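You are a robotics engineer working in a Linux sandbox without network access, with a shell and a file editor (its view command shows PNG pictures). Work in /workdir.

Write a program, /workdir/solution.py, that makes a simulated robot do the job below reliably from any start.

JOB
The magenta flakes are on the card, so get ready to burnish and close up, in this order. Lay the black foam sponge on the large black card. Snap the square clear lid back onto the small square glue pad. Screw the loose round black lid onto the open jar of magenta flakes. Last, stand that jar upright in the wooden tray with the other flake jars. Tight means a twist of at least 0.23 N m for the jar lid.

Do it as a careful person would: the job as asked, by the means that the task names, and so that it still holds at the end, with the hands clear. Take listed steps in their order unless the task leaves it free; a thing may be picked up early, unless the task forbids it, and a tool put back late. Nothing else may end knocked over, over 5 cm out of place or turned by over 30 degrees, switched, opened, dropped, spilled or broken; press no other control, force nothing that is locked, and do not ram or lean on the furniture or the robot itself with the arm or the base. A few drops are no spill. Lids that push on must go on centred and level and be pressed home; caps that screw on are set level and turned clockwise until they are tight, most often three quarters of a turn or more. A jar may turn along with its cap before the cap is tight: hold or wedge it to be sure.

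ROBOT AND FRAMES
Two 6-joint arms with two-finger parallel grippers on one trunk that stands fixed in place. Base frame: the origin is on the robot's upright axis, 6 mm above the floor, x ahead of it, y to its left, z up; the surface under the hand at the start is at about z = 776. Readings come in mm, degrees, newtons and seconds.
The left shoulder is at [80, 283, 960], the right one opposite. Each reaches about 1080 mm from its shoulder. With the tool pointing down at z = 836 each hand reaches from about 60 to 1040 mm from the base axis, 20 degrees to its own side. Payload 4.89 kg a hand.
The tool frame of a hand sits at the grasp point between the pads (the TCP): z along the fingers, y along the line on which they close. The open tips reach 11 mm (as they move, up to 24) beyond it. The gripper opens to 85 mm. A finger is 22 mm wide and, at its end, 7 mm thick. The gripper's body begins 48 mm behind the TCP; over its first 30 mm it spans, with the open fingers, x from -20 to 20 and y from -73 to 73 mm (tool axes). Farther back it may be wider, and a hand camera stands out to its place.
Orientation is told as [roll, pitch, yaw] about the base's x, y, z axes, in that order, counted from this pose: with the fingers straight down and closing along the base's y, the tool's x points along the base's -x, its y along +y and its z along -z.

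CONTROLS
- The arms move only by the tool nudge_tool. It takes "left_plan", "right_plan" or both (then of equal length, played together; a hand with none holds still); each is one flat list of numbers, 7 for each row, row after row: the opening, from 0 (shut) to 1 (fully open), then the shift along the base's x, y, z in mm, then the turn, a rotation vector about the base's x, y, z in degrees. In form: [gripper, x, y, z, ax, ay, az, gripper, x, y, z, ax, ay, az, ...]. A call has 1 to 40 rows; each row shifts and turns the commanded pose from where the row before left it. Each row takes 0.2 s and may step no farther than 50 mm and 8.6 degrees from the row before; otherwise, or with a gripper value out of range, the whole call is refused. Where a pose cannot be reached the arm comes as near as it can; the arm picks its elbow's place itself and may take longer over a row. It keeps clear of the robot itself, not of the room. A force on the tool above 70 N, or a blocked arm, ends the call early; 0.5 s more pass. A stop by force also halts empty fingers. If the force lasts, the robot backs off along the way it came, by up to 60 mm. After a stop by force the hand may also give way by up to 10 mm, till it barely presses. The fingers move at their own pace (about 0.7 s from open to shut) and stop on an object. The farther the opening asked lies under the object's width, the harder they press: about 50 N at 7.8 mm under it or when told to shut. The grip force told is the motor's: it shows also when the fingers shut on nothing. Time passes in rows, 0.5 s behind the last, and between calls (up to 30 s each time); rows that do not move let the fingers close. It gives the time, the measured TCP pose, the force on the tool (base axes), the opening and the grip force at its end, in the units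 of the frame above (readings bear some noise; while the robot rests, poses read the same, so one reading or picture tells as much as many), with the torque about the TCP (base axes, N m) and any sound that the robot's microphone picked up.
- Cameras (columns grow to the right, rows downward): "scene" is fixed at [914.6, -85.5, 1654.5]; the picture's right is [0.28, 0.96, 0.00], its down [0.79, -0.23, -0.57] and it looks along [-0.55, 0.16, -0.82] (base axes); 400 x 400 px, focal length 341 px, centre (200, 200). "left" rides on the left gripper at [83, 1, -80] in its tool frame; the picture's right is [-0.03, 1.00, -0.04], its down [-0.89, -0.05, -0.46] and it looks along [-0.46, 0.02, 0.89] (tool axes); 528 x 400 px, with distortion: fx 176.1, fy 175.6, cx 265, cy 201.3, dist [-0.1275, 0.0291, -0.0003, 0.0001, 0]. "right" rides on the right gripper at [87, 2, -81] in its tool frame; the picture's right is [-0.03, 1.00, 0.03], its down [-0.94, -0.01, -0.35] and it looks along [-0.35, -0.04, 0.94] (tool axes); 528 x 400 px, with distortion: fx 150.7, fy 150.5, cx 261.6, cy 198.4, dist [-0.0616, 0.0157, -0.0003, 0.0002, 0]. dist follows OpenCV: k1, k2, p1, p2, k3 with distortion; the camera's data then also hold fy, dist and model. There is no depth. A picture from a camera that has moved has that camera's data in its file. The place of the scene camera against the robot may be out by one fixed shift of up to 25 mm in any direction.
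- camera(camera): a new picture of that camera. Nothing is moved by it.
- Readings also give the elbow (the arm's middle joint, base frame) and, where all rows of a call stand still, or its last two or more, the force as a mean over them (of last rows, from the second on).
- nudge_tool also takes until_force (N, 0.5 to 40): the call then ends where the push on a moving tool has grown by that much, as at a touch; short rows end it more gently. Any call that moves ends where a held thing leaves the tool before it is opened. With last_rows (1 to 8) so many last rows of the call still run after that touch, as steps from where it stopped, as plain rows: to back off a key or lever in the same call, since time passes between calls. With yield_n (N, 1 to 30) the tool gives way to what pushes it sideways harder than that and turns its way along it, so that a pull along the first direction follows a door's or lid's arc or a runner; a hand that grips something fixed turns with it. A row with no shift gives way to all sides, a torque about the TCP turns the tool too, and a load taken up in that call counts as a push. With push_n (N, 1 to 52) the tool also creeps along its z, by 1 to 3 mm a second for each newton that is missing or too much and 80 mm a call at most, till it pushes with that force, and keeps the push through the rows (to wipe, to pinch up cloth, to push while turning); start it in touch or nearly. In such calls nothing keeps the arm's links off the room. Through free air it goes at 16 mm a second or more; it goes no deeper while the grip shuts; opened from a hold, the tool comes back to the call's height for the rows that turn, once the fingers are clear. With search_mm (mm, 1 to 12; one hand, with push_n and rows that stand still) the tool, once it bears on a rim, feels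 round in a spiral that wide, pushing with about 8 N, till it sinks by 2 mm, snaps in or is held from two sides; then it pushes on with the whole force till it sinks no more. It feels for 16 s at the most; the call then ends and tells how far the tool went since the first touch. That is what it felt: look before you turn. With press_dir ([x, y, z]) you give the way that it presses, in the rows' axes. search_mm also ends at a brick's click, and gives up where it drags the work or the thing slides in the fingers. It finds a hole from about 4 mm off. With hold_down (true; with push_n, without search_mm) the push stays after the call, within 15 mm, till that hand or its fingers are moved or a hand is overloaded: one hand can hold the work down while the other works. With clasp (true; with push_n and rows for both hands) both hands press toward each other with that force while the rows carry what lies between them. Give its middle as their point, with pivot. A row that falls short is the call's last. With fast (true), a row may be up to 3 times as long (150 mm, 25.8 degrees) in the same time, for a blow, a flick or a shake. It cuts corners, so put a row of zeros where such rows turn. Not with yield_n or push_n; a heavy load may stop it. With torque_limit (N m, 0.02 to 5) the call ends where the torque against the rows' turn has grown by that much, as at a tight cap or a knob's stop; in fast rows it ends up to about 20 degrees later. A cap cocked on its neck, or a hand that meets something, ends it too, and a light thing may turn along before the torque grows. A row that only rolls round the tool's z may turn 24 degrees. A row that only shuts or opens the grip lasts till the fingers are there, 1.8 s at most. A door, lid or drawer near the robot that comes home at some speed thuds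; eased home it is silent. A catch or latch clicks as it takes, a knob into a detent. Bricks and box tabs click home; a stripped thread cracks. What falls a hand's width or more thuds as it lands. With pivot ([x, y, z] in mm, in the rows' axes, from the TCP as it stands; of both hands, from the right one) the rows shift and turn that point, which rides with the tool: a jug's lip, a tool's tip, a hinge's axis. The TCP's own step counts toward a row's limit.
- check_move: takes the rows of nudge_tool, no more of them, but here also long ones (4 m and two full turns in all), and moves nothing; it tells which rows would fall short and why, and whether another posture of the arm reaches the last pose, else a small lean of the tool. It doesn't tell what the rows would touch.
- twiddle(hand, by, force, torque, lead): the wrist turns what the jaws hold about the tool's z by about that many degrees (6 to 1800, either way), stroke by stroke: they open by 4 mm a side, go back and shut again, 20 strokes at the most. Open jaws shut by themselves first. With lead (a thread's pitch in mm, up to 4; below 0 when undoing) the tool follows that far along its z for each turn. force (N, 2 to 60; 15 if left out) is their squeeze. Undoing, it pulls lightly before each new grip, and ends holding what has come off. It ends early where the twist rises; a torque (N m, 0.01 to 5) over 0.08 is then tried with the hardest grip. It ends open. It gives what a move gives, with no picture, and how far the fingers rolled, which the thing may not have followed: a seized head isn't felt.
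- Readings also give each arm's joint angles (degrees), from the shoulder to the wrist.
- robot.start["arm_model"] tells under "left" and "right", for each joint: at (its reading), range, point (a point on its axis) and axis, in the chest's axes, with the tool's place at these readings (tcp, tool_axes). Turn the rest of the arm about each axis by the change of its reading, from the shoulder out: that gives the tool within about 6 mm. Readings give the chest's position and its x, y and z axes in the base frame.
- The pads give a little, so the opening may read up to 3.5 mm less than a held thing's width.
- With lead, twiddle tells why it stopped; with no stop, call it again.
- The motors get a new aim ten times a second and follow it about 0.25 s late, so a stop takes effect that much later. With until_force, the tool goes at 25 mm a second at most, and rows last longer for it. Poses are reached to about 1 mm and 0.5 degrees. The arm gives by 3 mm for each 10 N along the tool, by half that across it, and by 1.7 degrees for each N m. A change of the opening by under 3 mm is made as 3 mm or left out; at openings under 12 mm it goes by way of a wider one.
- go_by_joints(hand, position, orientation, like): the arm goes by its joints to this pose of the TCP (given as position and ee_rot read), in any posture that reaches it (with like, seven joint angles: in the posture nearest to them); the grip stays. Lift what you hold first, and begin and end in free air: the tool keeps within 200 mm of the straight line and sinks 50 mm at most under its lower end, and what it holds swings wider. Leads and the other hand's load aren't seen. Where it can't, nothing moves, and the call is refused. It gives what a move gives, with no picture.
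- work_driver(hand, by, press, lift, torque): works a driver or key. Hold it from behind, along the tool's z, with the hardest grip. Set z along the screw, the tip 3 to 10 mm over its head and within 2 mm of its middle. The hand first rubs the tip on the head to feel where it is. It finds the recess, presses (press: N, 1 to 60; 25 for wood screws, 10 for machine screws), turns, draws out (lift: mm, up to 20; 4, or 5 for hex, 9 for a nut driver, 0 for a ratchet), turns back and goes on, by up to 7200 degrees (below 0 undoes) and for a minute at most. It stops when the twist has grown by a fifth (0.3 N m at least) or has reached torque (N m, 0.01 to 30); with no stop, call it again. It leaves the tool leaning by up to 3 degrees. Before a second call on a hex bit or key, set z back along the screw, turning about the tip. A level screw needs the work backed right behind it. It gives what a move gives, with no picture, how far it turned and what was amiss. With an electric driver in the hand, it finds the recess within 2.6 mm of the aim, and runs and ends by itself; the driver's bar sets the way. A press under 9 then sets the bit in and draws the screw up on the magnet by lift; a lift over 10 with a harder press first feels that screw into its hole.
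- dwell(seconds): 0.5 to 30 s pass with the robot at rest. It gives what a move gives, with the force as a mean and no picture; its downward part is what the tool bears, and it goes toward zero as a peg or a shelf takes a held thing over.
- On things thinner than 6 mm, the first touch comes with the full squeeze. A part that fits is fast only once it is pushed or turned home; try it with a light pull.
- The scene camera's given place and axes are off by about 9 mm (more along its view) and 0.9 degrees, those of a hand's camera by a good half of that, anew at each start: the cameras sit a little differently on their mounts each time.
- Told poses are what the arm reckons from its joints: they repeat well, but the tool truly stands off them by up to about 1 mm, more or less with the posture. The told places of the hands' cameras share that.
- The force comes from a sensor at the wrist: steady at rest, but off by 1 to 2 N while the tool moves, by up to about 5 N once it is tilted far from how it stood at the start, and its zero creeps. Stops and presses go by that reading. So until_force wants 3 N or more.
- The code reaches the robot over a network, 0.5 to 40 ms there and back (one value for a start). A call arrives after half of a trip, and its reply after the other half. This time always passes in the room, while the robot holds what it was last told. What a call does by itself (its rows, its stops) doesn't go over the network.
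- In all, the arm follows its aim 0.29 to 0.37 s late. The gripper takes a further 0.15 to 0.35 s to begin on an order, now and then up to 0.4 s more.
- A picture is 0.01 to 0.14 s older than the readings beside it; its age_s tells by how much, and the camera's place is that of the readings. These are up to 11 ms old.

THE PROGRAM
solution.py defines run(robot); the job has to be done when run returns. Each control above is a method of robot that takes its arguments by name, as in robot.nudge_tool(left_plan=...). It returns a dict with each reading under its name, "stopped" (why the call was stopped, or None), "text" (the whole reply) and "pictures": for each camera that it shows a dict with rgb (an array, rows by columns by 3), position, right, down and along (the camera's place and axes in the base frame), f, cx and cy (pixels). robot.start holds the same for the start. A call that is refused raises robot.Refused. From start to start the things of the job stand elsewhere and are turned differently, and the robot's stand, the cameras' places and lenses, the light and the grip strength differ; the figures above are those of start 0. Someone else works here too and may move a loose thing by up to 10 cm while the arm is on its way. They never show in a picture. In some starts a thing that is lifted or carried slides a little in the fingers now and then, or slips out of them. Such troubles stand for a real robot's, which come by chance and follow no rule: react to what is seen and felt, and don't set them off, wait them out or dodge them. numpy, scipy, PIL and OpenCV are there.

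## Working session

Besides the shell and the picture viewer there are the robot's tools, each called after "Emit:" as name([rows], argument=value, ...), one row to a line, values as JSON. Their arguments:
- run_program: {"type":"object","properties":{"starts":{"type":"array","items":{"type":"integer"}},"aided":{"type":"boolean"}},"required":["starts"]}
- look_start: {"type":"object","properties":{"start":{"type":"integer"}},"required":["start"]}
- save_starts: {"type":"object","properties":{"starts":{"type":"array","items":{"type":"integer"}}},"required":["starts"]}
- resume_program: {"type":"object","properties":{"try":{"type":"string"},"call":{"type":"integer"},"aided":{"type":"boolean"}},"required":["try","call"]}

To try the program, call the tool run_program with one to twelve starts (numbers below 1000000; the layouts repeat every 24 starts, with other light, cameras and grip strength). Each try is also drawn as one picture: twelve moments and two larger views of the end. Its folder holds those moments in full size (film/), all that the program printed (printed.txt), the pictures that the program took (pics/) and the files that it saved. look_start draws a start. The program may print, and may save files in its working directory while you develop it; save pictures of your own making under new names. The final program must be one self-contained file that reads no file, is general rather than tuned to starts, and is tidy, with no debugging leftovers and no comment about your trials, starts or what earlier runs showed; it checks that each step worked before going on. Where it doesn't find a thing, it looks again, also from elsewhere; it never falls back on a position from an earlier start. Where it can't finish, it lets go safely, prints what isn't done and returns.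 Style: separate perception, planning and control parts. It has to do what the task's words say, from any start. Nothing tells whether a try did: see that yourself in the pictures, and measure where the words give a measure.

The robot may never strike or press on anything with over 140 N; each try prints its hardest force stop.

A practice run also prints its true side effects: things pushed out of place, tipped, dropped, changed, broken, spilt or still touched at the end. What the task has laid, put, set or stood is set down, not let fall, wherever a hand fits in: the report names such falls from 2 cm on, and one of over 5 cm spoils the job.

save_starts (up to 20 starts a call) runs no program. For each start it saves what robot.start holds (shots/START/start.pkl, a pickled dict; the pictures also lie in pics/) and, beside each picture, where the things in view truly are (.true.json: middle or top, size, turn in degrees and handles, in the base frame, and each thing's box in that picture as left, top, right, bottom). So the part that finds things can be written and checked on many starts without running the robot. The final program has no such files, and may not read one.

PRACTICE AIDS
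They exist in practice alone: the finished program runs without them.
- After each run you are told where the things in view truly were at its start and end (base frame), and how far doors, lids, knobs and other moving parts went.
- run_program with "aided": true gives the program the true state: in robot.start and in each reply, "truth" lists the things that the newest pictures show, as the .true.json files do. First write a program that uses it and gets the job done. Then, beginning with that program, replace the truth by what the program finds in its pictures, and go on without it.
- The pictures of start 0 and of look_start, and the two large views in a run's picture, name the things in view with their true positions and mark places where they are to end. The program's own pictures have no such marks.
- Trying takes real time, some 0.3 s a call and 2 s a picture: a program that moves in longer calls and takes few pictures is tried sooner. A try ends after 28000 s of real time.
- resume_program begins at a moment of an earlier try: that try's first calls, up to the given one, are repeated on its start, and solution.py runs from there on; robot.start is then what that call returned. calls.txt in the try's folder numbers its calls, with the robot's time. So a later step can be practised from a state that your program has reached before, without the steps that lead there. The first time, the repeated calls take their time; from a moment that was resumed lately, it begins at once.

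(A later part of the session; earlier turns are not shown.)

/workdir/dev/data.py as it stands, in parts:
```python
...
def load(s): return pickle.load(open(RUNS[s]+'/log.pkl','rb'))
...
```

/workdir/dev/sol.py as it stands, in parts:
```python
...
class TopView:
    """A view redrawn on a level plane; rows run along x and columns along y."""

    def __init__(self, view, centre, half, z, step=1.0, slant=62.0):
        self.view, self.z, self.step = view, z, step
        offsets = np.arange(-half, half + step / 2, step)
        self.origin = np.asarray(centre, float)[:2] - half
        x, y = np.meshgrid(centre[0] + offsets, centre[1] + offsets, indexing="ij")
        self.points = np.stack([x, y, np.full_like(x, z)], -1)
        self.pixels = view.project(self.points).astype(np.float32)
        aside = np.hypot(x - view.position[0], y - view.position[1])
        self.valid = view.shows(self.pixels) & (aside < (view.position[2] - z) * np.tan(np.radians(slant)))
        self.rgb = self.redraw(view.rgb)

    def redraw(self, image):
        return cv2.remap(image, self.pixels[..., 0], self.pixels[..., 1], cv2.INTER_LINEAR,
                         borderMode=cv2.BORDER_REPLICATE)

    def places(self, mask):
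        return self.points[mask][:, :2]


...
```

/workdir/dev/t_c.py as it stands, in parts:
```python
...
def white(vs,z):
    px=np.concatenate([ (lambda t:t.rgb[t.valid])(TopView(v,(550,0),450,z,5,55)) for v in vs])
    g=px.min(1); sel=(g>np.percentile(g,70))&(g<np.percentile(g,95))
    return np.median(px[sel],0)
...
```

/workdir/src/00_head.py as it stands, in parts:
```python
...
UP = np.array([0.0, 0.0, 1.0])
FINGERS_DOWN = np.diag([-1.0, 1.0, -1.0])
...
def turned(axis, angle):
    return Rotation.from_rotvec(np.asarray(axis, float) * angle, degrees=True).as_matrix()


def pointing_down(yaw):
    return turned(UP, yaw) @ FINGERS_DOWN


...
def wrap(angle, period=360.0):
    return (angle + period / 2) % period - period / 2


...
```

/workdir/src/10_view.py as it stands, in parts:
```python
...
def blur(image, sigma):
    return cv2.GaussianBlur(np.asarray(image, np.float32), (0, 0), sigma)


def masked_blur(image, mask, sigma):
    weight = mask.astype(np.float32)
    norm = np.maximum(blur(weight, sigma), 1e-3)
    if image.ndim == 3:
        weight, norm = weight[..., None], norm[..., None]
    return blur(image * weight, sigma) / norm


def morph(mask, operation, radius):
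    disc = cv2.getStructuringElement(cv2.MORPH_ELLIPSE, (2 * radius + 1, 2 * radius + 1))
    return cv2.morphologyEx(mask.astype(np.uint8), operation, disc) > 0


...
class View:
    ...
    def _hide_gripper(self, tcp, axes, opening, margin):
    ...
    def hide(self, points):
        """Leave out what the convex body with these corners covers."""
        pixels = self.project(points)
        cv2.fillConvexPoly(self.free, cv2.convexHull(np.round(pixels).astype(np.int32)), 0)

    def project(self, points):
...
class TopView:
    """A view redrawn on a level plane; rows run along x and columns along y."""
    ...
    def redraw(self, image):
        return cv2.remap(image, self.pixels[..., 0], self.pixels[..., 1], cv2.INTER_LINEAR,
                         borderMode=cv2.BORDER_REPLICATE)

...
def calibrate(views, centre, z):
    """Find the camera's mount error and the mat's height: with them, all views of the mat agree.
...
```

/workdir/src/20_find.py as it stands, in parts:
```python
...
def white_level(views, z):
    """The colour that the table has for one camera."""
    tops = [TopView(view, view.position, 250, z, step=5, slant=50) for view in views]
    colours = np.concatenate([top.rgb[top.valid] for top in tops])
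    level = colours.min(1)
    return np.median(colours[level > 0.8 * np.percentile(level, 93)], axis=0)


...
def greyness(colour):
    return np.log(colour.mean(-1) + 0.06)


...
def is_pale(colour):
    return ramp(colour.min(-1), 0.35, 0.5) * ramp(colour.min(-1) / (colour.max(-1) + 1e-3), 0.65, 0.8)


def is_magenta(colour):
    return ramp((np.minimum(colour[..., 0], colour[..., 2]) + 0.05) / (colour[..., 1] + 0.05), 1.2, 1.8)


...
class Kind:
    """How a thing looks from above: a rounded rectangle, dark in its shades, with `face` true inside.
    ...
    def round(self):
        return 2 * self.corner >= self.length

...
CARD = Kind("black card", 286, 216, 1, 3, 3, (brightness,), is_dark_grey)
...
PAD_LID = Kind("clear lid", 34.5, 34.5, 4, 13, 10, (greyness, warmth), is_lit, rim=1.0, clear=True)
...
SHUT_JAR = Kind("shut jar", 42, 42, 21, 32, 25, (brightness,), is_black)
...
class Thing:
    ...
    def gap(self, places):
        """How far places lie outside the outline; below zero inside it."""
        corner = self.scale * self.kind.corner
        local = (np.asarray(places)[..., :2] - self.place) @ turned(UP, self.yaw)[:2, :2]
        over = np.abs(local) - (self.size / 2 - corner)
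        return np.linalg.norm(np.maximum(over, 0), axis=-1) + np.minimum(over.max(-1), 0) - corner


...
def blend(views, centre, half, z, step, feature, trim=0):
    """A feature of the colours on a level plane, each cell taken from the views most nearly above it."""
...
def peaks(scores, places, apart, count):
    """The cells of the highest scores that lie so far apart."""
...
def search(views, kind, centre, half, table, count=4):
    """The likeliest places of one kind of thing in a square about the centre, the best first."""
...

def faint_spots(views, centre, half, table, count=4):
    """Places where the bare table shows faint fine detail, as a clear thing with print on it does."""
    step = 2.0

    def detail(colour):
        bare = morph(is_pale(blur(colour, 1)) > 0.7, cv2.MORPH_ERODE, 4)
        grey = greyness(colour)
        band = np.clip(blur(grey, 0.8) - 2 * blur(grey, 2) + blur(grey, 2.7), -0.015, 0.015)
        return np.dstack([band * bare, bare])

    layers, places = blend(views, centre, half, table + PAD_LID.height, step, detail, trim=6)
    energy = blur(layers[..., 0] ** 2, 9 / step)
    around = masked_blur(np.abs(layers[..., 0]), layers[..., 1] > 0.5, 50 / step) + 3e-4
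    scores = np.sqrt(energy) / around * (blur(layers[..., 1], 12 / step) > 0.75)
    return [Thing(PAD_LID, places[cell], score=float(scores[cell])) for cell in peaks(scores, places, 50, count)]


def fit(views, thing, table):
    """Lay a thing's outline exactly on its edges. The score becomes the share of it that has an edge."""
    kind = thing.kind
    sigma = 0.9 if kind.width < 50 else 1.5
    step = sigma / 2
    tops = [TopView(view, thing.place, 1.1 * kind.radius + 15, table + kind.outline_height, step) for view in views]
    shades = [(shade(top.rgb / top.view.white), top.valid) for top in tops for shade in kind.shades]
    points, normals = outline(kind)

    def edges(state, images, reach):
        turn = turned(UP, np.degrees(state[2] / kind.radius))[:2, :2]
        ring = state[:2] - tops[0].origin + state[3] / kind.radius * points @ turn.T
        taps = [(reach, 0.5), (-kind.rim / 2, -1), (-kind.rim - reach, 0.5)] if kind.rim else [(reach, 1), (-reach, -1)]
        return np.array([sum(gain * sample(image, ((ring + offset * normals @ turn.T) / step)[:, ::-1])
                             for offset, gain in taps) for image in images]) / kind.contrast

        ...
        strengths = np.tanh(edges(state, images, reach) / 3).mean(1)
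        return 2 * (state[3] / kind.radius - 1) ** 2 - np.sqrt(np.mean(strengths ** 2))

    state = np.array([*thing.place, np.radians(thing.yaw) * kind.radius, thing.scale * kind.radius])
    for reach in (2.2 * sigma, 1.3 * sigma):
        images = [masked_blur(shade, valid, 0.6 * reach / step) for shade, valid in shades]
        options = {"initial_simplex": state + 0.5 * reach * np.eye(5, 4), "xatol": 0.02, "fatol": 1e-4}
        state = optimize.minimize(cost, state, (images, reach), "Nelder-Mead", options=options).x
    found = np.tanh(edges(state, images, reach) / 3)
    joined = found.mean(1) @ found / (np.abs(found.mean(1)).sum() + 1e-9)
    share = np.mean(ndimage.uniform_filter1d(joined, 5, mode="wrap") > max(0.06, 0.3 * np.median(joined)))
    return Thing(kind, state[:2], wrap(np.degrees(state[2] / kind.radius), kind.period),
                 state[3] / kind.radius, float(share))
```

View /workdir/dbg/a.png

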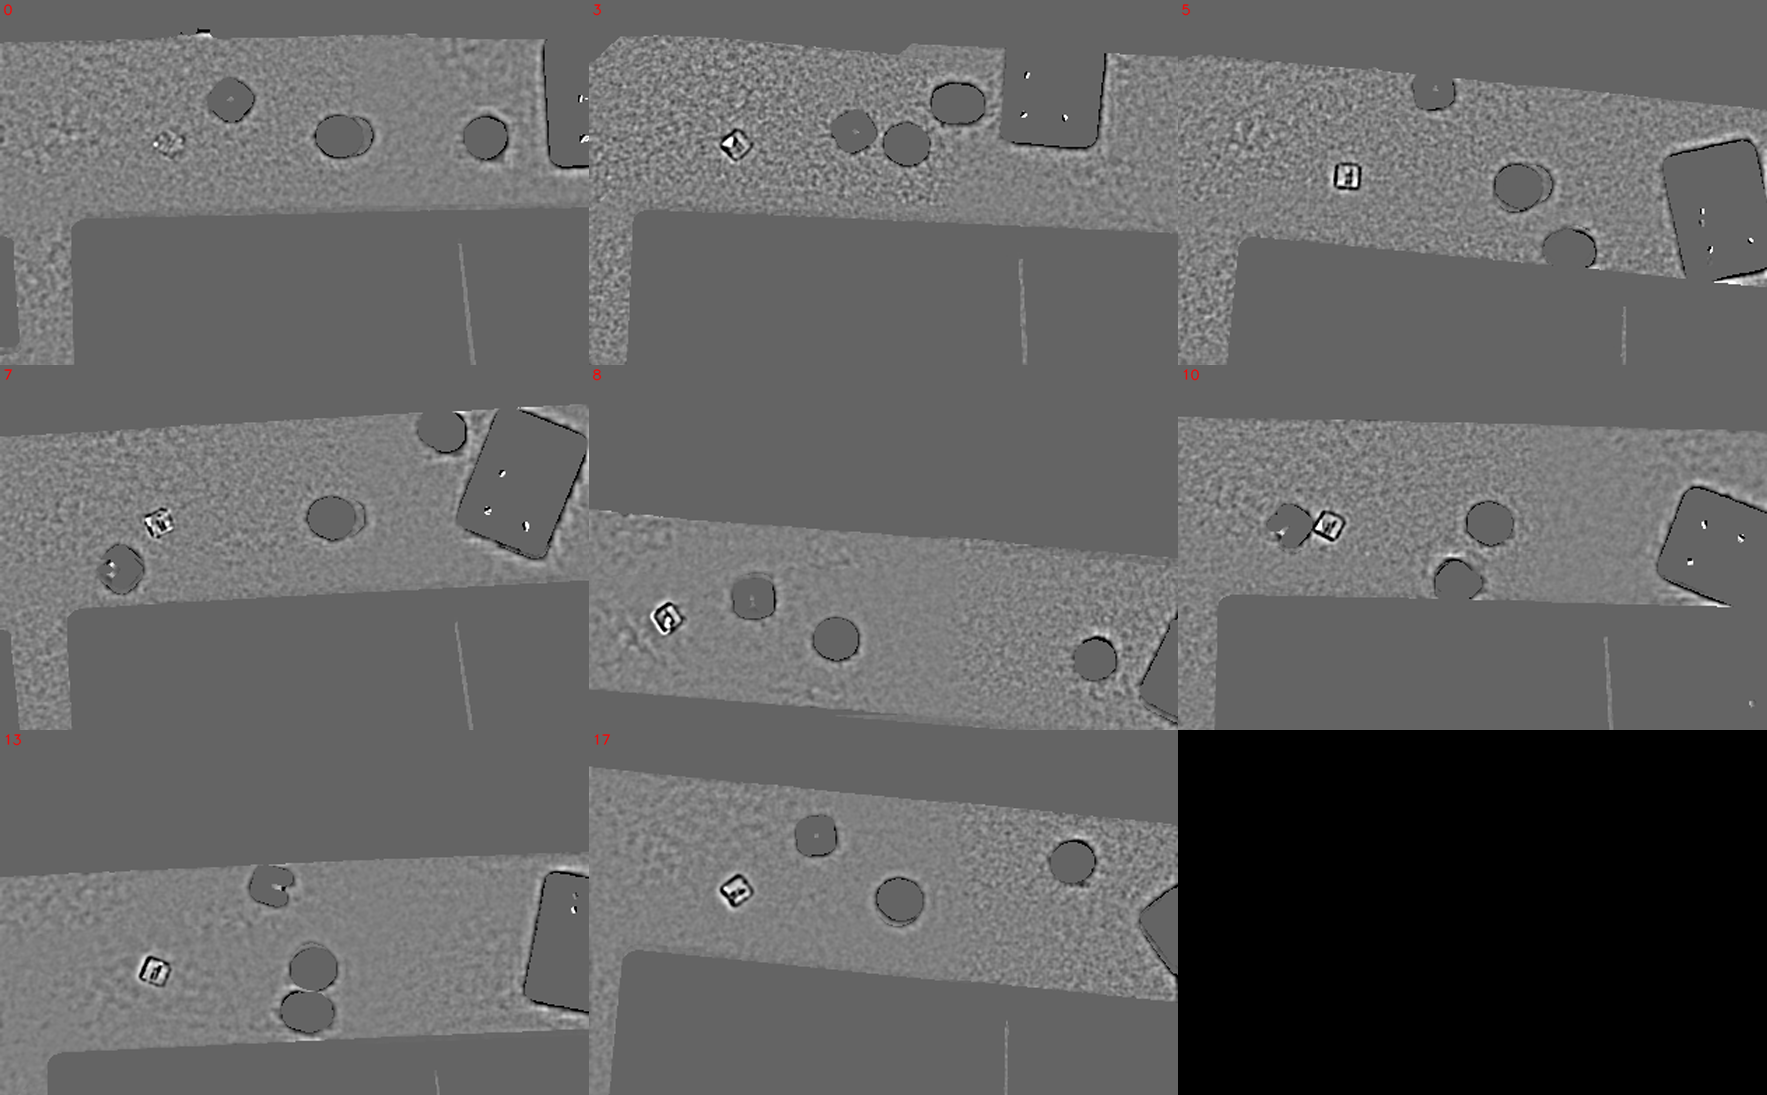

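```bash
cd /workdir; python - <<'E'
import re
p='src/20_find.py'; s=open(p).read()
a=s.index('def faint_spots'); b=s.index('def fit(')
s=s[:a]+'''def faint_spots(views, centre, half, table, count=4):
    """Places where the bare table shows faint fine detail, as a clear thing with print on it does."""
    step = 2.0

    def detail(colour):
        grey = greyness(colour)
        bare = morph((is_pale(blur(colour, 0.7)) > 0.7) & (grey - blur(grey, 4) > -0.2), cv2.MORPH_ERODE, 5)
        band = blur(grey, 0.8) - masked_blur(grey, bare, 2.5)
        band = np.clip(band - masked_blur(band, bare, 4), -0.025, 0.025)
        bare = morph(bare, cv2.MORPH_ERODE, 3)
        return np.dstack([band * bare, bare])

    layers, places = blend(views, centre, half, table + PAD_LID.height, step, detail, trim=6)
    energy, bare = layers[..., 0] ** 2, layers[..., 1]
    around = masked_blur(energy, bare > 0.5, 70 / step) + 0.002 ** 2
    scores = np.sqrt(blur(energy, 11 / step) / around) * (blur(bare, 15 / step) > 0.6)
    return [Thing(PAD_LID, places[cell], score=float(scores[cell])) for cell in peaks(scores, places, 50, count)]


'''+s[b:]
a=s.index('    found = np.tanh(edges(state')
s=s[:a]+'''    return Thing(kind, state[:2], wrap(np.degrees(state[2] / kind.radius), kind.period),
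                 state[3] / kind.radius, thing.score)


def candidates(views, kind, centre, half, table, others):
    """Places that are worth a closer look, leaving out those that other things take up."""
    if kind.clear and half > 100:
        found = faint_spots(views, centre, half, table)
    else:
        found = [thing for thing in search(views, kind, centre, half, table) if thing.score > 0.3]
    return [thing for thing in found if all(other.gap(thing.place) > 0 for other in others)]


def lies_on_card(views, thing, table):
    card, places = blend(views, thing.place, 70, table + CARD.height, 2.0, is_dark_grey)
    return card[np.abs(thing.gap(places) - 15) < 5].mean() > 0.7


def map_surface(views, centre, half, table, things):
    """Places well inside the bare table, and places on the table or mat where some other thing stands."""
    step = 3.0
    layers, places = blend(views, centre, half, table, step,
                           lambda colour: np.dstack([is_pale(colour), is_magenta(colour) > 0]))
    flat = layers.sum(-1) > 0.4
    for thing in things:
        flat |= thing.gap(places) < 10 + thing.kind.height
    clutter = morph(ndimage.binary_fill_holes(flat) & ~flat, cv2.MORPH_OPEN, 3)
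    return places[ndimage.distance_transform_edt(layers[..., 0] > 0.6) * step > 45], places[clutter]


def tray_contents(views, tray, table):
    """The places in the tray where something stands."""
    wood, places = blend(views, tray.place, tray.kind.radius + 10, table + SHUT_JAR.height, 2.0, is_wood)
    return places[morph((wood[..., 0] < 0.3) & (tray.gap(places) < -3), cv2.MORPH_OPEN, 5)]
'''
s=s.replace('''"""Lay a thing's outline exactly on its edges. The score becomes the share of it that has an edge."""','''"""Lay a thing's outline exactly on its edges."""''')
s=s.replace('LABELLED_JAR = Kind("labelled jar", 42, 42, 21, 33, 31, (brightness,), is_pale, rim=7.0)\n','')
s=s.replace('"sponge", 49, 17, 1, 28, 24','"sponge", 49, 17, 1, 28, 22')
open(p,'w').write(s)

p='src/10_view.py'; s=open(p).read()
a=s.index('class View:'); b=s.index('    def _hide_gripper')
s=s[:a]+'''@dataclass
class Camera:
    """What is learnt of a hand's camera: its mount error (shift and turn in its own axes) and its white."""
    mount: np.ndarray
    white: np.ndarray


class View:
    """One picture from a hand's camera, with the pixels that the gripper leaves free."""

    def __init__(self, picture, camera, pose, opening):
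        self.camera = camera
        self.rgb = np.asarray(picture["rgb"], np.float32)
        self.told_position = np.asarray(picture["position"], float)
        self.told_axes = np.array([picture[name] for name in ("right", "down", "along")], float).T
        self.focal = np.array([picture["f"], picture.get("fy", picture["f"])], float)
        self.centre = np.array([picture["cx"], picture["cy"]], float) - 0.5
        self.dist = np.asarray(picture.get("dist", np.zeros(5)), float)
        self.widest = 1.5 * np.sum((self.centre / self.focal) ** 2)
        self.free = np.zeros(self.rgb.shape[:2], np.uint8)
        self.free[2:-2, 2:-2] = 1
        self._hide_gripper(pose, opening, margin=1.5 if camera.mount.any() else 7.0)

    @property
    def position(self):
        return self.told_position + self.told_axes @ self.camera.mount[:3]

    @property
    def axes(self):
        return self.told_axes @ turned(self.camera.mount[3:], 1)

'''+s[b:]
s=s.replace('def _hide_gripper(self, tcp, axes, opening, margin):','def _hide_gripper(self, pose, opening, margin):')
a=s.index('                self.hide(tcp'); b=s.index('    def project')
s=s[:a]+'''                pixels = self.project(pose.position + (part * [1, side, 1]) @ pose.axes.T)
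                cv2.fillConvexPoly(self.free, cv2.convexHull(np.round(pixels).astype(np.int32)), 0)

'''+s[b:]
s=s.replace('''        self.rgb = self.redraw(view.rgb)
''','''        self.colour = self.redraw(view.rgb) / view.camera.white
''').replace('''        self.view, self.z, self.step = view, z, step
''','').replace('''
    def places(self, mask):
        return self.points[mask][:, :2]
''','')
a=s.index('def calibrate')
s=s[:a]+'''def calibrate(camera, views, centre, z):
    """Set the camera's mount error so that its views of the mat agree. Returns how well: a correlation."""
    spread = np.array([6, 6, 8, 0.8, 0.8, 0.8])
    agreement = 0.0
    for sigma, step in [(12, 4)] * 5 + [(6, 3)] * 5 + [(3, 2)] * 4 + [(1.5, 1)] * 3 + [(0.9, 1)] * 4:
        layers = [_pattern_and_slopes(view, centre, z, sigma, step) for view in views]
        rows, errors, likeness = [], [], []
        for (first, first_slopes, first_valid), (second, second_slopes, second_valid) in combinations(layers, 2):
            both = first_valid & second_valid
            if both.sum() > 100:
                errors.append(first[both] - second[both])
                rows.append(first_slopes[both] - second_slopes[both])
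                likeness.append(np.corrcoef(first[both], second[both])[0, 1])
        if not rows:
            return 0.0
        rows, errors = np.concatenate(rows), np.concatenate(errors)
        noise = 1.5 * errors.std() + 1e-6
        weighted = rows / (noise ** 2 + errors ** 2)[:, None] * (step / sigma) ** 2 / 20
        camera.mount = camera.mount - np.linalg.solve(weighted.T @ rows + np.diag(spread ** -2.0),
                                                      weighted.T @ errors + camera.mount / spread ** 2)
        agreement = float(np.median(likeness))
    return agreement


def _pattern_and_slopes(view, centre, z, sigma, step):
    """The band-passed pattern of the plane and how it changes with each number of the mount."""
    top = TopView(view, centre, 150, z, step, slant=56)
    grey = np.log(view.rgb @ np.array([0.45, 0.45, 0.1], np.float32) + 20)
    grey = top.redraw(blur(grey, 0.5 * step) if step > 1 else grey)
    pattern = masked_blur(grey, top.valid, sigma / step) - masked_blur(grey, top.valid, 2.5 * sigma / step)
    pattern /= np.sqrt(masked_blur(pattern ** 2, top.valid, 5 * sigma / step) + (0.012 * sigma) ** 2)
    along_x, along_y = np.gradient(pattern)
    (ux, uy), (vx, vy) = np.gradient(top.pixels[..., 0]), np.gradient(top.pixels[..., 1])
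    area = ux * vy - uy * vx + 1e-9
    per_pixel = np.stack([along_x * vy - along_y * vx, along_y * ux - along_x * uy], -1) / area[..., None]
    trial, slopes = copy(view), []
    for change in 0.1 * np.eye(6):
        trial.camera = replace(view.camera, mount=view.camera.mount + change)
        slopes.append(((trial.project(top.points) - top.pixels) * per_pixel).sum(-1) / 0.1)
    return pattern, np.stack(slopes, -1), morph(top.valid, cv2.MORPH_ERODE, int(1.5 * sigma / step) + 1)
'''
open(p,'w').write(s)

p='src/20_find.py'; s=open(p).read()
s=s.replace('top.rgb / view.white','top.colour').replace('top.rgb / top.view.white','top.colour').replace('top.rgb[top.valid] for top in tops','top.redraw(view.rgb)[top.valid] for view, top in zip(views, tops)')
open(p,'w').write(s)

p='src/00_head.py'; s=open(p).read()
s=s.replace('from dataclasses import dataclass, replace\n','from copy import copy\nfrom dataclasses import dataclass, field, replace\nfrom itertools import combinations\n')
s+='''

def at_height(place, z):
    return np.array([place[0], place[1], z], float)


@dataclass(frozen=True)
class Pose:
    """A tool pose: fingers down, turned by the yaw, then tipped by the lean (a rotation vector).

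    The camera rides behind the yaw's direction, and the fingers close across it.
    """
    position: np.ndarray
    yaw: float
    lean: np.ndarray = field(default_factory=lambda: np.zeros(3))

    @property
    def axes(self):
        return turned(self.lean, 1) @ turned(UP, self.yaw) @ FINGERS_DOWN

    @property
    def z(self):
        return float(self.position[2])

    def shifted(self, shift):
        return replace(self, position=self.position + shift)

    def at(self, z):
        return replace(self, position=at_height(self.position, z))

    def toward(self, other, share):
        return Pose(self.position + share * (other.position - self.position),
                    self.yaw + share * (other.yaw - self.yaw), self.lean + share * (other.lean - self.lean))
'''
s=s.replace('''def pointing_down(yaw):
    return turned(UP, yaw) @ FINGERS_DOWN


''','')
open(p,'w').write(s)
E
python - <<'E'
import pickle
d=pickle.load(open('/workdir/shots/0/start.pkl','rb'))
print(d.keys()); import json
print(d['arm_model']['left']); print(d['chest position'])
E
grep -h "snap" runs/00[2-8]*/printed.txt | head -5; grep -h "push_n" runs/00[4-8]*/calls.txt | cut -c1-250 | head
```

```text
dict_keys(['stopped', 'text', 'time', 'left_position', 'left_ee_rot', 'left_contact_force', 'left_torque', 'left_width', 'left_grasp_force', 'left_joint angles', 'left_elbow', 'right_position', 'right_ee_rot', 'right_contact_force', 'right_torque', 'right_width', 'right_grasp_force', 'right_joint angles', 'right_elbow', 'chest position', 'chest axes', 'pictures', 'arm_model'])
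{'at': [-8.22, 5.92, 0.0, 106.72, 112.71, 89.98, -8.13], 'range': [[-170.0, 170.0], [-95.0, 112.0], [0.0, 0.0], [2.0, 164.0], [-66.0, 273.0], [-170.0, 170.0], [-175.0, 175.0]], 'point': [[60.0, 420.0, 0.0], [79.7, 283.4, 0.0], [79.7, 283.4, 0.0], [104.4, 419.3, 422.7], [462.5, 471.0, 271.8], [480.6, 345.3, 271.8], [579.7, 359.6, 171.9]], 'axis': [[0.0, 0.0, -1.0], [-0.1429, 0.9897, 0.0], [0.0, 0.0, 0.0], [-0.1429, 0.9897, 0.0], [0.1429, -0.9897, 0.0], [0.9897, 0.1429, 0.0012], [-0.0012, 0.0002, 1.0]], 'slides': [False, False, False, False, False, False, False], 'tcp': [579.9, 359.6, 29.9], 'tool_axes': [[-1.0, -0.0016, -0.0012], [-0.0016, 1.0, -0.0002], [0.0012, -0.0002, -1.0]]}
[-0.0, -0.2, 960.2]
press t 86.9 [416.6, -180.4, 822.2] [0.2, 0.0, -50.8] F [-3.1, -1.4, 25.0] T [-0.1, 0.03, 0.0] w 34.8 23.9 stop None {'heard': 'snap'} dt 1.0  File "<stdin>", line 200
    ''','')
    ^
SyntaxError: unterminated triple-quoted string literal (detected at line 201)
```

```bash
cd /workdir; cp -r src dev/src_v0; cat > src/00_head.py <<'EOF'
"""Close up a gilding job: sponge on the card, lid on the glue pad, lid on the jar, jar in the tray.

Lengths are in mm, angles in degrees, forces in N and twists in N m, all in the base frame.
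The parts, in order: geometry, perception, planning, control and the job itself.
"""
from copy import copy
from dataclasses import dataclass, field, replace
from itertools import combinations

import cv2
import numpy as np
from scipy import ndimage, optimize
from scipy.spatial.transform import Rotation

# ======================================================================================
# Geometry
# ======================================================================================

AHEAD = np.array([1.0, 0.0, 0.0])
UP = np.array([0.0, 0.0, 1.0])
FINGERS_DOWN = np.diag([-1.0, 1.0, -1.0])
FULL_OPENING = 85.0
FINGER_WIDTH = 22.0


def turned(axis, angle):
    return Rotation.from_rotvec(np.asarray(axis, float) * angle, degrees=True).as_matrix()


def direction(angle):
    return np.array([np.cos(np.radians(angle)), np.sin(np.radians(angle))])


def bearing(vector):
    return float(np.degrees(np.arctan2(vector[1], vector[0])))


def wrap(angle, period=360.0):
    return (angle + period / 2) % period - period / 2


def distance(a, b):
    return float(np.linalg.norm(np.asarray(a)[:2] - np.asarray(b)[:2]))


def at_height(place, z):
    return np.array([place[0], place[1], z], float)


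def box_corners(xs, ys, zs):
    return np.array([[x, y, z] for x in xs for y in ys for z in zs], float)


def tip_reach(opening):
    """How far the fingertips stand out beyond the TCP: they swing on a parallel linkage."""
    return float(np.sqrt(57.15 ** 2 - (opening / 2 - 4.9) ** 2) - 32.1)


@dataclass(frozen=True)
class Pose:
    """A tool pose: fingers down, turned by the yaw, then tipped by the lean (a rotation vector).

    The camera rides behind the yaw's direction, and the fingers close across it.
    """
    position: np.ndarray
    yaw: float
    lean: np.ndarray = field(default_factory=lambda: np.zeros(3))

    @property
    def axes(self):
        return turned(self.lean, 1) @ turned(UP, self.yaw) @ FINGERS_DOWN

    @property
    def z(self):
        return float(self.position[2])

    def at(self, z):
        return replace(self, position=at_height(self.position, z))

    def shifted(self, shift):
        return replace(self, position=self.position + shift)

    def rolled(self, angle):
        return replace(self, yaw=self.yaw + angle)

    def toward(self, other, share):
        return Pose(self.position + share * (other.position - self.position),
                    self.yaw + share * (other.yaw - self.yaw), self.lean + share * (other.lean - self.lean))
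EOF
cat > src/10_view.py <<'EOF'


# ======================================================================================
# Perception: pictures and their cameras
# ======================================================================================

def blur(image, sigma):
    return cv2.GaussianBlur(np.asarray(image, np.float32), (0, 0), sigma)


def masked_blur(image, mask, sigma):
    return blur(image * mask, sigma) / np.maximum(blur(mask, sigma), 1e-3)


def morph(mask, operation, radius):
    disc = cv2.getStructuringElement(cv2.MORPH_ELLIPSE, (2 * radius + 1, 2 * radius + 1))
    return cv2.morphologyEx(mask.astype(np.uint8), operation, disc) > 0


def sample(image, cells):
    return ndimage.map_coordinates(image, cells.T, order=1, mode="nearest")


@dataclass
class Camera:
    """What is learnt of a hand's camera: its mount error (shift and turn in its own axes) and its white."""
    mount: np.ndarray = field(default_factory=lambda: np.zeros(6))
    white: np.ndarray = field(default_factory=lambda: np.full(3, 200, np.float32))


class View:
    """One picture from a hand's camera, with the pixels that the gripper leaves free."""

    def __init__(self, picture, camera, pose, opening):
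        self.camera, self.pose = camera, pose
        self.rgb = np.asarray(picture["rgb"], np.float32)
        self.told_position = np.asarray(picture["position"], float)
        self.told_axes = np.array([picture[name] for name in ("right", "down", "along")], float).T
        self.focal = np.array([picture["f"], picture.get("fy", picture["f"])], float)
        self.centre = np.array([picture["cx"], picture["cy"]], float) - 0.5
        self.dist = np.asarray(picture.get("dist", np.zeros(5)), float)
        self.free = np.zeros(self.rgb.shape[:2], np.uint8)
        self.free[2:-2, 2:-2] = 1
        self._hide_gripper(opening, margin=1.5 if camera.mount.any() else 7.0)

    @property
    def position(self):
        return self.told_position + self.told_axes @ self.camera.mount[:3]

    @property
    def axes(self):
        return self.told_axes @ turned(self.camera.mount[3:], 1)

    def _hide_gripper(self, opening, margin):
        tip, inner = tip_reach(opening) + margin, opening / 2 - margin
        half = FINGER_WIDTH / 2 + margin
        finger = np.vstack([box_corners((-half, half), (inner, inner + 8 + 2 * margin), (tip,)),
                            box_corners((-half, half), (inner, inner + 17 + 2 * margin), (tip - 40,))])
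        links = np.vstack([box_corners((-half - 9, half + 9), (inner, inner + 30 + 2 * margin), (tip - 36,)),
                           box_corners((-half - 9, half + 9), (4 - margin, 74 + margin), (-62, -110))])
        body = box_corners((-half - 27, half + 27), (0, 45), (-60, -110))
        for part in (finger, links, body):
            for side in (-1, 1):
                pixels = self.project(self.pose.position + (part * [1, side, 1]) @ self.pose.axes.T)
                cv2.fillConvexPoly(self.free, cv2.convexHull(np.round(pixels).astype(np.int32)), 0)

    def project(self, points):
        local = (np.asarray(points, float) - self.position) @ self.axes
        depth = np.maximum(local[..., 2], 0.3 * np.hypot(local[..., 0], local[..., 1]) + 1e-6)
        x, y = local[..., 0] / depth, local[..., 1] / depth
        k1, k2, p1, p2, k3 = self.dist
        r2 = np.minimum(x * x + y * y, 1.5 * np.sum((self.centre / self.focal) ** 2))
        gain = 1 + r2 * (k1 + r2 * (k2 + r2 * k3))
        bent = np.stack([x * gain + 2 * p1 * x * y + p2 * (r2 + 2 * x * x),
                         y * gain + 2 * p2 * x * y + p1 * (r2 + 2 * y * y)], -1)
        return bent * self.focal + self.centre

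    def shows(self, pixels):
        height, width = self.free.shape
        columns = np.clip(np.round(pixels[..., 0]), 0, width - 1).astype(int)
        rows = np.clip(np.round(pixels[..., 1]), 0, height - 1).astype(int)
        return self.free[rows, columns] > 0


class TopView:
    """A view redrawn on a level plane; rows run along x and columns along y."""

    def __init__(self, view, centre, half, z, step, slant=62.0):
        offsets = np.arange(-half, half + step / 2, step)
        x, y = np.meshgrid(centre[0] + offsets, centre[1] + offsets, indexing="ij")
        self.points = np.stack([x, y, np.full_like(x, z)], -1)
        self.pixels = view.project(self.points).astype(np.float32)
        eye = view.position
        self.aside = np.hypot(x - eye[0], y - eye[1]) / (eye[2] - z)
        self.valid = view.shows(self.pixels) & (self.aside < np.tan(np.radians(slant)))
        self.colour = self.redraw(view.rgb) / view.camera.white

    def redraw(self, image):
        return cv2.remap(image, self.pixels[..., 0], self.pixels[..., 1], cv2.INTER_LINEAR,
                         borderMode=cv2.BORDER_REPLICATE)


def calibrate(camera, views, centre, z):
    """Set the camera's mount error so that its views of the mat agree. Returns how well: a correlation."""
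    spread = np.array([6, 6, 8, 0.8, 0.8, 0.8])
    agreement = 0.0
    for sigma, step in [(12, 4)] * 5 + [(6, 3)] * 5 + [(3, 2)] * 4 + [(1.5, 1)] * 3 + [(0.9, 1)] * 4:
        layers = [_pattern_and_slopes(view, centre, z, sigma, step) for view in views]
        rows, errors, likeness = [], [], []
        for (first, first_slopes, first_valid), (second, second_slopes, second_valid) in combinations(layers, 2):
            both = first_valid & second_valid
            if both.sum() > 100:
                errors.append(first[both] - second[both])
                rows.append(first_slopes[both] - second_slopes[both])
                likeness.append(np.corrcoef(first[both], second[both])[0, 1])
        if not rows:
            return 0.0
        rows, errors = np.concatenate(rows), np.concatenate(errors)
        noise = 1.5 * errors.std() + 1e-6
        weighted = rows / (noise ** 2 + errors ** 2)[:, None] * (step / sigma) ** 2 / 20
        camera.mount = camera.mount - np.linalg.solve(weighted.T @ rows + np.diag(spread ** -2.0),
                                                      weighted.T @ errors + camera.mount / spread ** 2)
        agreement = float(np.median(likeness))
    return agreement


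def _pattern_and_slopes(view, centre, z, sigma, step):
    """The band-passed pattern of the plane and how it changes with each number of the mount."""
    top = TopView(view, centre, 150, z, step, slant=56)
    grey = np.log(view.rgb @ np.array([0.45, 0.45, 0.1], np.float32) + 20)
    grey = top.redraw(blur(grey, 0.5 * step) if step > 1 else grey)
    pattern = masked_blur(grey, top.valid, sigma / step) - masked_blur(grey, top.valid, 2.5 * sigma / step)
    pattern /= np.sqrt(masked_blur(pattern ** 2, top.valid, 5 * sigma / step) + (0.012 * sigma) ** 2)
    along_x, along_y = np.gradient(pattern)
    (ux, uy), (vx, vy) = np.gradient(top.pixels[..., 0]), np.gradient(top.pixels[..., 1])
    area = ux * vy - uy * vx + 1e-9
    per_pixel = np.stack([along_x * vy - along_y * vx, along_y * ux - along_x * uy], -1) / area[..., None]
    trial, slopes = copy(view), []
    for change in 0.1 * np.eye(6):
        trial.camera = replace(view.camera, mount=view.camera.mount + change)
        slopes.append(((trial.project(top.points) - top.pixels) * per_pixel).sum(-1) / 0.1)
    return pattern, np.stack(slopes, -1), morph(top.valid, cv2.MORPH_ERODE, int(1.5 * sigma / step) + 1)
EOF
python - <<'EOF'
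p='/workdir/src/20_find.py'; s=open(p).read()
a=s.index('def faint_spots'); b=s.index('def fit(')
s=s[:a]+'''def faint_spots(views, centre, half, table, count=4):
    """Places where the bare table shows faint fine detail, as a clear thing with print on it does."""
    step = 2.0

    def detail(colour):
        grey = greyness(colour)
        bare = morph((is_pale(blur(colour, 0.7)) > 0.7) & (grey - blur(grey, 4) > -0.2), cv2.MORPH_ERODE, 5)
        band = blur(grey, 0.8) - masked_blur(grey, bare, 2.5)
        band = np.clip(band - masked_blur(band, bare, 4), -0.025, 0.025)
        bare = morph(bare, cv2.MORPH_ERODE, 3)
        return np.dstack([band * bare, bare])

    layers, places = blend(views, centre, half, table + PAD_LID.height, step, detail, trim=6)
    energy, bare = layers[..., 0] ** 2, layers[..., 1]
    around = masked_blur(energy, bare > 0.5, 70 / step) + 0.002 ** 2
    scores = np.sqrt(blur(energy, 11 / step) / around) * (blur(bare, 15 / step) > 0.6)
    return [Thing(PAD_LID, places[cell], score=float(scores[cell])) for cell in peaks(scores, places, 50, count)]


'''+s[b:]
a=s.index('    found = np.tanh(edges(state')
s=s[:a]+'''    return Thing(kind, state[:2], wrap(np.degrees(state[2] / kind.radius), kind.period),
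                 state[3] / kind.radius, thing.score)


def lies_on_card(views, thing, table):
    card, places = blend(views, thing.place, 70, table + CARD.height, 2.0, is_dark_grey)
    return card[np.abs(thing.gap(places) - 15) < 5].mean() > 0.7


def map_surface(views, centre, half, table, things):
    """Places well inside the bare table, and places on the table or mat where some other thing stands."""
    step = 3.0
    layers, places = blend(views, centre, half, table, step,
                           lambda colour: np.dstack([is_pale(colour), is_magenta(colour) > 0]))
    flat = layers.sum(-1) > 0.4
    for thing in things:
        flat |= thing.gap(places) < 10 + thing.kind.height
    clutter = morph(ndimage.binary_fill_holes(flat) & ~flat, cv2.MORPH_OPEN, 3)
    return places[ndimage.distance_transform_edt(layers[..., 0] > 0.6) * step > 45], places[clutter]


def tray_contents(views, tray, table):
    """The places in the tray where something stands."""
    wood, places = blend(views, tray.place, tray.kind.radius + 10, table + SHUT_JAR.height, 2.0, is_wood)
    return places[morph((wood[..., 0] < 0.3) & (tray.gap(places) < -3), cv2.MORPH_OPEN, 5)]
'''
s=s.replace(" The score becomes the share of it that has an edge.","")
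s=s.replace('LABELLED_JAR = Kind("labelled jar", 42, 42, 21, 33, 31, (brightness,), is_pale, rim=7.0)\n','')
s=s.replace('"sponge", 49, 17, 1, 28, 24','"sponge", 49, 17, 1, 28, 22')
s=s.replace('top.rgb / view.white','top.colour').replace('top.rgb / top.view.white','top.colour').replace('top.rgb[top.valid] for top in tops','top.redraw(view.rgb)[top.valid] for view, top in zip(views, tops)')
s=s.replace("tops[0].origin","tops[0].points[0, 0, :2]").replace("sample(image, ((ring + offset * normals @ turn.T) / step)[:, ::-1])","sample(image, (ring + offset * normals @ turn.T) / step)")
open(p,'w').write(s)
EOF
grep -h "stop" runs/00[4-8]*/printed.txt | cut -c1-230 | sed -n 1,70p
```

```text
 t 4.2 [487.5, -57.9, 869.6] [0.2, 0.2, 140.0] F [-0.3, -0.2, 0.4] T [0.04, -0.06, 0.0] w 60.3 0.1 stop  {} dt 4.6
grip t 8.2 [487.8, -57.9, 814.1] [0.1, 0.1, 139.9] F [-0.1, 0.3, 0.7] T [-0.06, -0.01, 0.0] w 42.0 39.7 stop  {} dt 2.7
lift t 9.9 [487.7, -57.9, 859.7] [0.1, 0.1, 139.9] F [-0.2, 0.0, 0.4] T [-0.01, -0.03, -0.02] w 42.0 39.1 stop  {} dt 2.7
touch t 15.3 [449.7, 50.4, 834.5] [0.1, 0.1, 139.9] F [0.4, -0.2, 0.9] T [0.05, 0.04, 0.01] w 42.0 39.0 stop stopped in row 14 (right hand): the force on the tool changed by as much as was asked; the {} dt 6.1
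press t 16.2 [449.9, 50.6, 834.4] [0.0, 0.2, 139.9] F [-0.8, -1.6, 9.8] T [0.04, 0.08, 0.01] w 42.0 40.3 stop  {} dt 2.4
turn t 17.6 [450.2, 50.6, 834.3] [-0.1, 0.1, 110.1] F [-1.2, -0.7, 9.5] T [-0.08, 0.06, 0.04] w 42.0 39.4 stop  {} dt 4.1
turn t 19.1 [450.2, 50.7, 834.2] [-0.1, 0.1, 80.2] F [0.4, -1.3, 9.7] T [-0.08, 0.07, 0.04] w 42.0 40.2 stop  {} dt 4.2
turn t 20.6 [450.2, 50.6, 833.9] [0.0, 0.0, 50.0] F [-0.5, -1.1, 10.1] T [-0.04, 0.12, 0.02] w 42.0 39.8 stop  {} dt 3.8
turn t 22.1 [449.7, 50.5, 833.8] [0.0, -0.1, 20.2] F [-1.1, -0.9, 7.9] T [-0.02, 0.04, 0.0] w 42.0 40.1 stop  {} dt 4.2
turn t 23.6 [449.7, 50.3, 833.8] [0.1, -0.1, -9.9] F [0.8, 0.1, 7.3] T [0.03, 0.1, 0.01] w 42.0 38.9 stop  {} dt 4.0
turn t 25.1 [449.8, 50.4, 833.8] [0.1, -0.1, -39.8] F [0.0, -1.0, 7.4] T [0.03, 0.05, 0.01] w 42.0 39.8 stop  {} dt 4.1
turn t 26.6 [449.9, 50.5, 833.8] [0.1, 0.0, -69.7] F [0.0, 0.8, 7.2] T [-0.05, 0.01, -0.01] w 42.0 39.7 stop  {} dt 3.0
turn t 28.1 [450.1, 50.6, 833.8] [0.1, 0.0, -99.7] F [-0.4, -0.7, 7.2] T [-0.03, 0.05, 0.03] w 42.0 39.5 stop  {} dt 2.8
turn t 29.6 [450.0, 49.9, 834.0] [0.1, 0.1, -129.9] F [0.1, 0.0, 7.5] T [-0.02, 0.03, 0.03] w 42.0 39.3 stop  {} dt 3.4
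turn t 30.7 [450.4, 49.4, 833.9] [0.0, 0.1, -137.8] F [-1.5, 0.7, 7.6] T [-0.04, -0.02, -0.01] w 42.0 39.5 stop  {} dt 1.4
open t 33.0 [450.6, 49.4, 833.9] [-0.4, -0.1, -137.8] F [-0.7, 0.0, 0.3] T [-0.02, -0.12, 0.0] w 54.0 0.0 stop  {} dt 1.7
regrip t 38.7 [450.3, 48.7, 833.7] [-0.2, -0.2, 162.3] F [-0.4, 0.0, 0.3] T [-0.01, -0.06, -0.01] w 41.7 39.4 stop  {} dt 2.8
turn t 41.4 [450.7, 49.1, 833.6] [-0.4, -0.1, 132.3] F [0.5, -0.4, 9.3] T [-0.08, 0.07, 0.03] w 41.7 38.9 stop  {} dt 4.9
turn t 43.3 [450.8, 49.5, 833.5] [-0.4, -0.2, 102.3] F [0.5, -1.0, 8.9] T [-0.04, 0.04, 0.03] w 41.7 39.5 stop  {} dt 5.1
turn t 45.2 [450.6, 49.4, 833.3] [-0.3, -0.2, 72.3] F [0.7, -0.6, 9.0] T [0.0, 0.08, 0.02] w 41.7 39.9 stop  {} dt 5.0
turn t 47.1 [451.1, 49.6, 833.2] [-0.2, -0.3, 42.3] F [-0.5, -0.1, 9.4] T [-0.02, 0.04, 0.0] w 41.7 39.3 stop  {} dt 5.0
turn t 49.8 [451.4, 49.7, 832.9] [-0.1, -0.2, 12.2] F [-1.4, 0.2, 14.1] T [-0.14, -0.06, 0.02] w 41.7 39.9 stop  {} dt 5.5
turn t 52.5 [451.6, 49.9, 832.7] [0.0, -0.2, -17.7] F [-1.3, -2.3, 20.5] T [-0.16, -0.02, 0.04] w 41.7 39.4 stop  {} dt 5.2
turn t 55.3 [451.6, 49.9, 832.5] [0.0, -0.1, -47.7] F [-2.2, -2.9, 25.5] T [-0.23, 0.04, 0.03] w 41.7 39.6 stop  {} dt 5.3
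turn t 58.0 [451.8, 50.0, 832.5] [0.1, 0.2, -77.7] F [-1.0, -1.1, 28.9] T [-0.13, 0.18, 0.04] w 41.7 39.3 stop  {} dt 5.8
turn t 60.8 [451.8, 50.4, 832.3] [0.1, 0.3, -107.6] F [-2.0, -2.6, 34.2] T [-0.01, 0.19, 0.04] w 41.7 39.6 stop  {} dt 6.0
turn t 63.5 [452.2, 51.2, 831.7] [-0.1, 0.5, -137.6] F [-4.0, -3.8, 40.9] T [-0.14, 0.03, 0.04] w 41.7 39.1 stop  {} dt 5.8
lift t 65.2 [450.5, 49.2, 841.7] [-0.4, -0.2, -137.7] F [0.0, 0.0, -0.2] T [-0.01, -0.01, -0.03] w 41.7 39.5 stop  {} dt 2.5
 t 65.2 [450.5, 49.2, 841.8] [-0.4, -0.2, -137.7] F [0.0, 0.0, -0.2] T [-0.01, -0.01, -0.03] w 41.7 39.0 stop  {} dt 0.0
touch t 67.2 [450.5, 49.3, 832.1] [-0.3, -0.2, -137.6] F [0.4, 0.0, 0.9] T [-0.01, 0.04, 0.0] w 41.7 39.7 stop stopped in row 7 (right hand): the force on the tool changed by as much as was asked; the  {} dt 5.6
regrip t 74.5 [450.1, 49.0, 832.3] [-0.3, 0.2, 142.1] F [-0.2, 0.1, 0.3] T [-0.01, -0.05, 0.0] w 42.0 39.8 stop  {} dt 7.2
press t 76.2 [451.6, 50.4, 832.4] [-0.5, 0.3, 142.2] F [-6.3, -4.5, 43.3] T [-0.22, 0.23, 0.0] w 42.0 40.1 stop  {} dt 5.6
turn t 77.6 [453.0, 51.3, 832.2] [-0.6, 0.1, 130.6] F [-3.3, -2.9, 42.8] T [-0.17, 0.02, 0.13] w 42.0 39.3 stop  {} dt 5.0
turn t 79.1 [453.3, 51.5, 832.1] [-0.9, -0.1, 118.3] F [0.0, -0.1, 41.4] T [-0.13, -0.05, 0.16] w 42.0 40.5 stop  {} dt 5.3
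turn t 80.6 [453.3, 51.5, 832.0] [-1.0, -0.2, 106.6] F [0.2, -0.4, 42.0] T [0.0, -0.02, 0.18] w 42.0 39.6 stop  {} dt 4.9
turn t 82.1 [453.2, 51.5, 831.9] [-1.1, -0.3, 94.7] F [0.5, 0.1, 42.1] T [-0.03, 0.01, 0.17] w 42.0 39.8 stop  {} dt 4.8
turn t 83.5 [453.2, 51.4, 831.9] [-1.1, -0.7, 82.5] F [-1.5, 0.5, 42.4] T [-0.08, -0.01, 0.15] w 42.0 39.6 stop  {} dt 4.8
turn t 85.0 [453.1, 51.8, 831.8] [-1.0, -0.6, 70.7] F [-0.3, -2.1, 41.7] T [0.01, 0.02, 0.16] w 42.0 40.1 stop  {} dt 4.8
turn t 86.5 [453.3, 51.4, 831.7] [-0.7, -0.8, 58.5] F [-1.2, -2.3, 42.4] T [-0.08, -0.05, 0.14] w 42.0 40.0 stop  {} dt 5.5
turn t 88.2 [453.1, 51.6, 831.7] [-0.4, -1.1, 46.5] F [0.9, 1.6, 39.5] T [-0.1, -0.15, 0.15] w 42.0 39.5 stop  {} dt 5.4
turn t 89.9 [453.1, 51.5, 831.5] [-0.4, -1.0, 34.5] F [1.3, 1.6, 38.8] T [-0.14, -0.12, 0.13] w 42.0 40.3 stop  {} dt 5.3
turn t 91.4 [453.1, 51.8, 831.5] [-0.2, -1.1, 22.7] F [1.0, 0.3, 39.7] T [-0.07, 0.03, 0.15] w 42.0 39.7 stop  {} dt 4.7
lift t 92.2 [450.0, 48.8, 847.4] [-0.3, -0.1, 22.3] F [-0.1, -0.1, -0.1] T [0.01, -0.02, -0.02] w 42.0 39.6 stop  {} dt 2.7
touch mat t 96.3 [575.4, 134.8, 833.8] [-0.3, -0.2, 22.3] F [-0.2, -0.2, 0.9] T [0.04, -0.03, -0.01] w 42.0 39.6 stop stopped in row 10 (right hand): the force on the tool changed by as much as was asked; the {} dt 8.8
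press t 97.9 [576.2, 136.2, 833.5] [-0.5, -1.1, 22.3] F [-5.7, -5.8, 37.2] T [-0.15, -0.08, -0.05] w 42.0 39.8 stop  {} dt 6.5
turn t 99.3 [577.2, 137.4, 832.4] [-0.1, -0.8, 10.4] F [-1.9, 0.3, 35.4] T [-0.14, -0.17, 0.09] w 42.0 39.8 stop  {} dt 6.3
turn t 100.8 [577.4, 137.5, 832.4] [0.6, -0.7, -1.4] F [-1.8, -1.4, 34.3] T [0.28, 0.05, 0.12] w 42.0 39.7 stop  {} dt 6.1
turn t 102.3 [576.9, 137.9, 832.4] [1.0, -0.4, -13.4] F [-3.5, 0.9, 34.0] T [0.4, -0.03, 0.17] w 42.0 39.7 stop  {} dt 6.4
turn t 103.8 [576.3, 137.9, 832.2] [1.0, -0.1, -25.6] F [-5.0, -0.3, 32.9] T [0.42, -0.04, 0.11] w 42.0 40.1 stop  {} dt 6.0
turn t 105.3 [575.9, 137.9, 831.9] [1.2, 0.1, -37.4] F [-4.1, 0.8, 31.9] T [0.44, -0.09, 0.09] w 42.0 39.8 stop  {} dt 6.4
turn t 106.8 [576.2, 138.1, 832.0] [1.3, 0.6, -49.6] F [-3.7, 1.4, 32.1] T [0.4, -0.15, 0.13] w 42.0 39.4 stop  {} dt 6.2
turn t 108.3 [576.7, 137.9, 831.9] [1.1, 0.8, -61.3] F [-3.1, 1.6, 32.1] T [0.35, -0.17, 0.11] w 42.0 39.6 stop  {} dt 6.3
turn t 109.8 [577.1, 137.9, 831.9] [1.0, 0.8, -73.6] F [-1.3, 1.4, 32.2] T [0.23, -0.24, 0.09] w 42.0 40.1 stop  {} dt 6.1
 t 4.9 [488.2, -58.3, 868.7] [0.2, -0.3, 90.2] F [-0.8, 0.3, -0.2] T [-0.04, -0.1, 0.02] w 60.3 0.0 stop  {} dt 2.1
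grip t 8.2 [488.2, -58.4, 813.6] [-0.1, -0.1, 90.0] F [-1.0, 0.0, 1.0] T [0.01, -0.13, 0.0] w 42.0 39.6 stop  {} dt 2.3
lift t 9.2 [488.1, -58.5, 848.8] [-0.1, -0.1, 90.0] F [-1.0, 0.1, -0.3] T [0.01, -0.14, 0.0] w 42.0 38.7 stop  {} dt 1.3
touch t 13.0 [450.8, 49.4, 833.7] [-0.1, -0.1, 90.0] F [-1.1, -0.4, 0.4] T [0.03, -0.16, 0.01] w 42.0 39.1 stop stopped in row 10 (left hand): the force on the tool changed by as much as was asked; the  {} dt 5.3
press t 14.1 [451.1, 49.1, 833.6] [-0.2, -0.1, 90.0] F [-3.1, 1.9, 23.9] T [0.12, 0.02, 0.01] w 42.0 39.3 stop  {} dt 3.2
turn t 17.2 [452.6, 48.7, 832.1] [0.4, 0.0, -149.7] F [2.2, -1.0, 20.3] T [0.12, 0.05, 0.05] w 42.0 39.5 stop  {} dt 9.1
open t 19.3 [450.1, 49.9, 831.1] [0.2, -0.1, -149.8] F [-1.2, 0.0, -0.1] T [0.0, -0.18, -0.01] w 54.0 0.1 stop  {} dt 2.7
regrip t 24.2 [450.5, 49.5, 831.6] [-0.2, -0.1, 70.0] F [-0.8, 0.5, -0.2] T [-0.06, -0.1, 0.01] w 41.7 38.9 stop  {} dt 6.2
turn t 27.3 [452.2, 47.8, 831.0] [0.2, -0.3, -89.5] F [0.9, -2.0, 22.8] T [-0.05, 0.2, 0.13] w 41.7 39.4 stop  {} dt 8.1
lift t 28.8 [450.2, 49.8, 870.8] [0.2, 0.1, -89.8] F [-0.9, -0.3, -0.1] T [0.05, -0.13, 0.01] w 41.7 39.7 stop  {} dt 4.1
tilt t 30.2 [480.2, 19.7, 874.5] [0.1, -30.1, -89.9] F [-1.0, 1.6, 0.6] T [-0.14, -0.11, 0.09] w 41.7 39.7 stop  {} dt 4.9
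pre t 33.6 [480.0, -112.1, 966.1] [-0.3, 59.9, -90.3] F [-1.3, 0.7, 4.1] T [-0.53, -0.01, -0.08] w 62.4 0.1 stop  {} dt 11.1
pre t 34.9 [480.2, -59.8, 876.1] [-0.1, 59.9, -90.1] F [-0.7, 0.9, 3.6] T [-0.49, 0.05, -0.01] w 62.4 0.1 stop  {} dt 4.1
in t 36.9 [480.2, -11.1, 847.7] [0.0, 59.9, -90.0] F [-0.8, 1.2, 3.6] T [-0.51, 0.04, -0.03] w 62.4 0.1 stop  {} dt 6.2
grip t 39.4 [479.4, -11.3, 847.7] [-0.3, 59.9, -90.2] F [-2.3, 0.5, 4.0] T [-0.51, 0.09, 0.03] w 37.5 39.4 stop  {} dt 7.3
 t 39.4 [479.7, 19.7, 874.4] [0.2, -29.9, -89.9] F [1.4, 1.7, 1.5] T [0.04, -0.09, 0.09] w 41.7 39.8 stop  {} dt 7.3
tight t 40.5 [480.2, 19.8, 874.4] [1.7, -30.0, -93.1] F [0.5, 1.5, 1.2] T [-0.04, -0.04, 0.26] w 41.7 39.3 stop  {} dt 3.2
```

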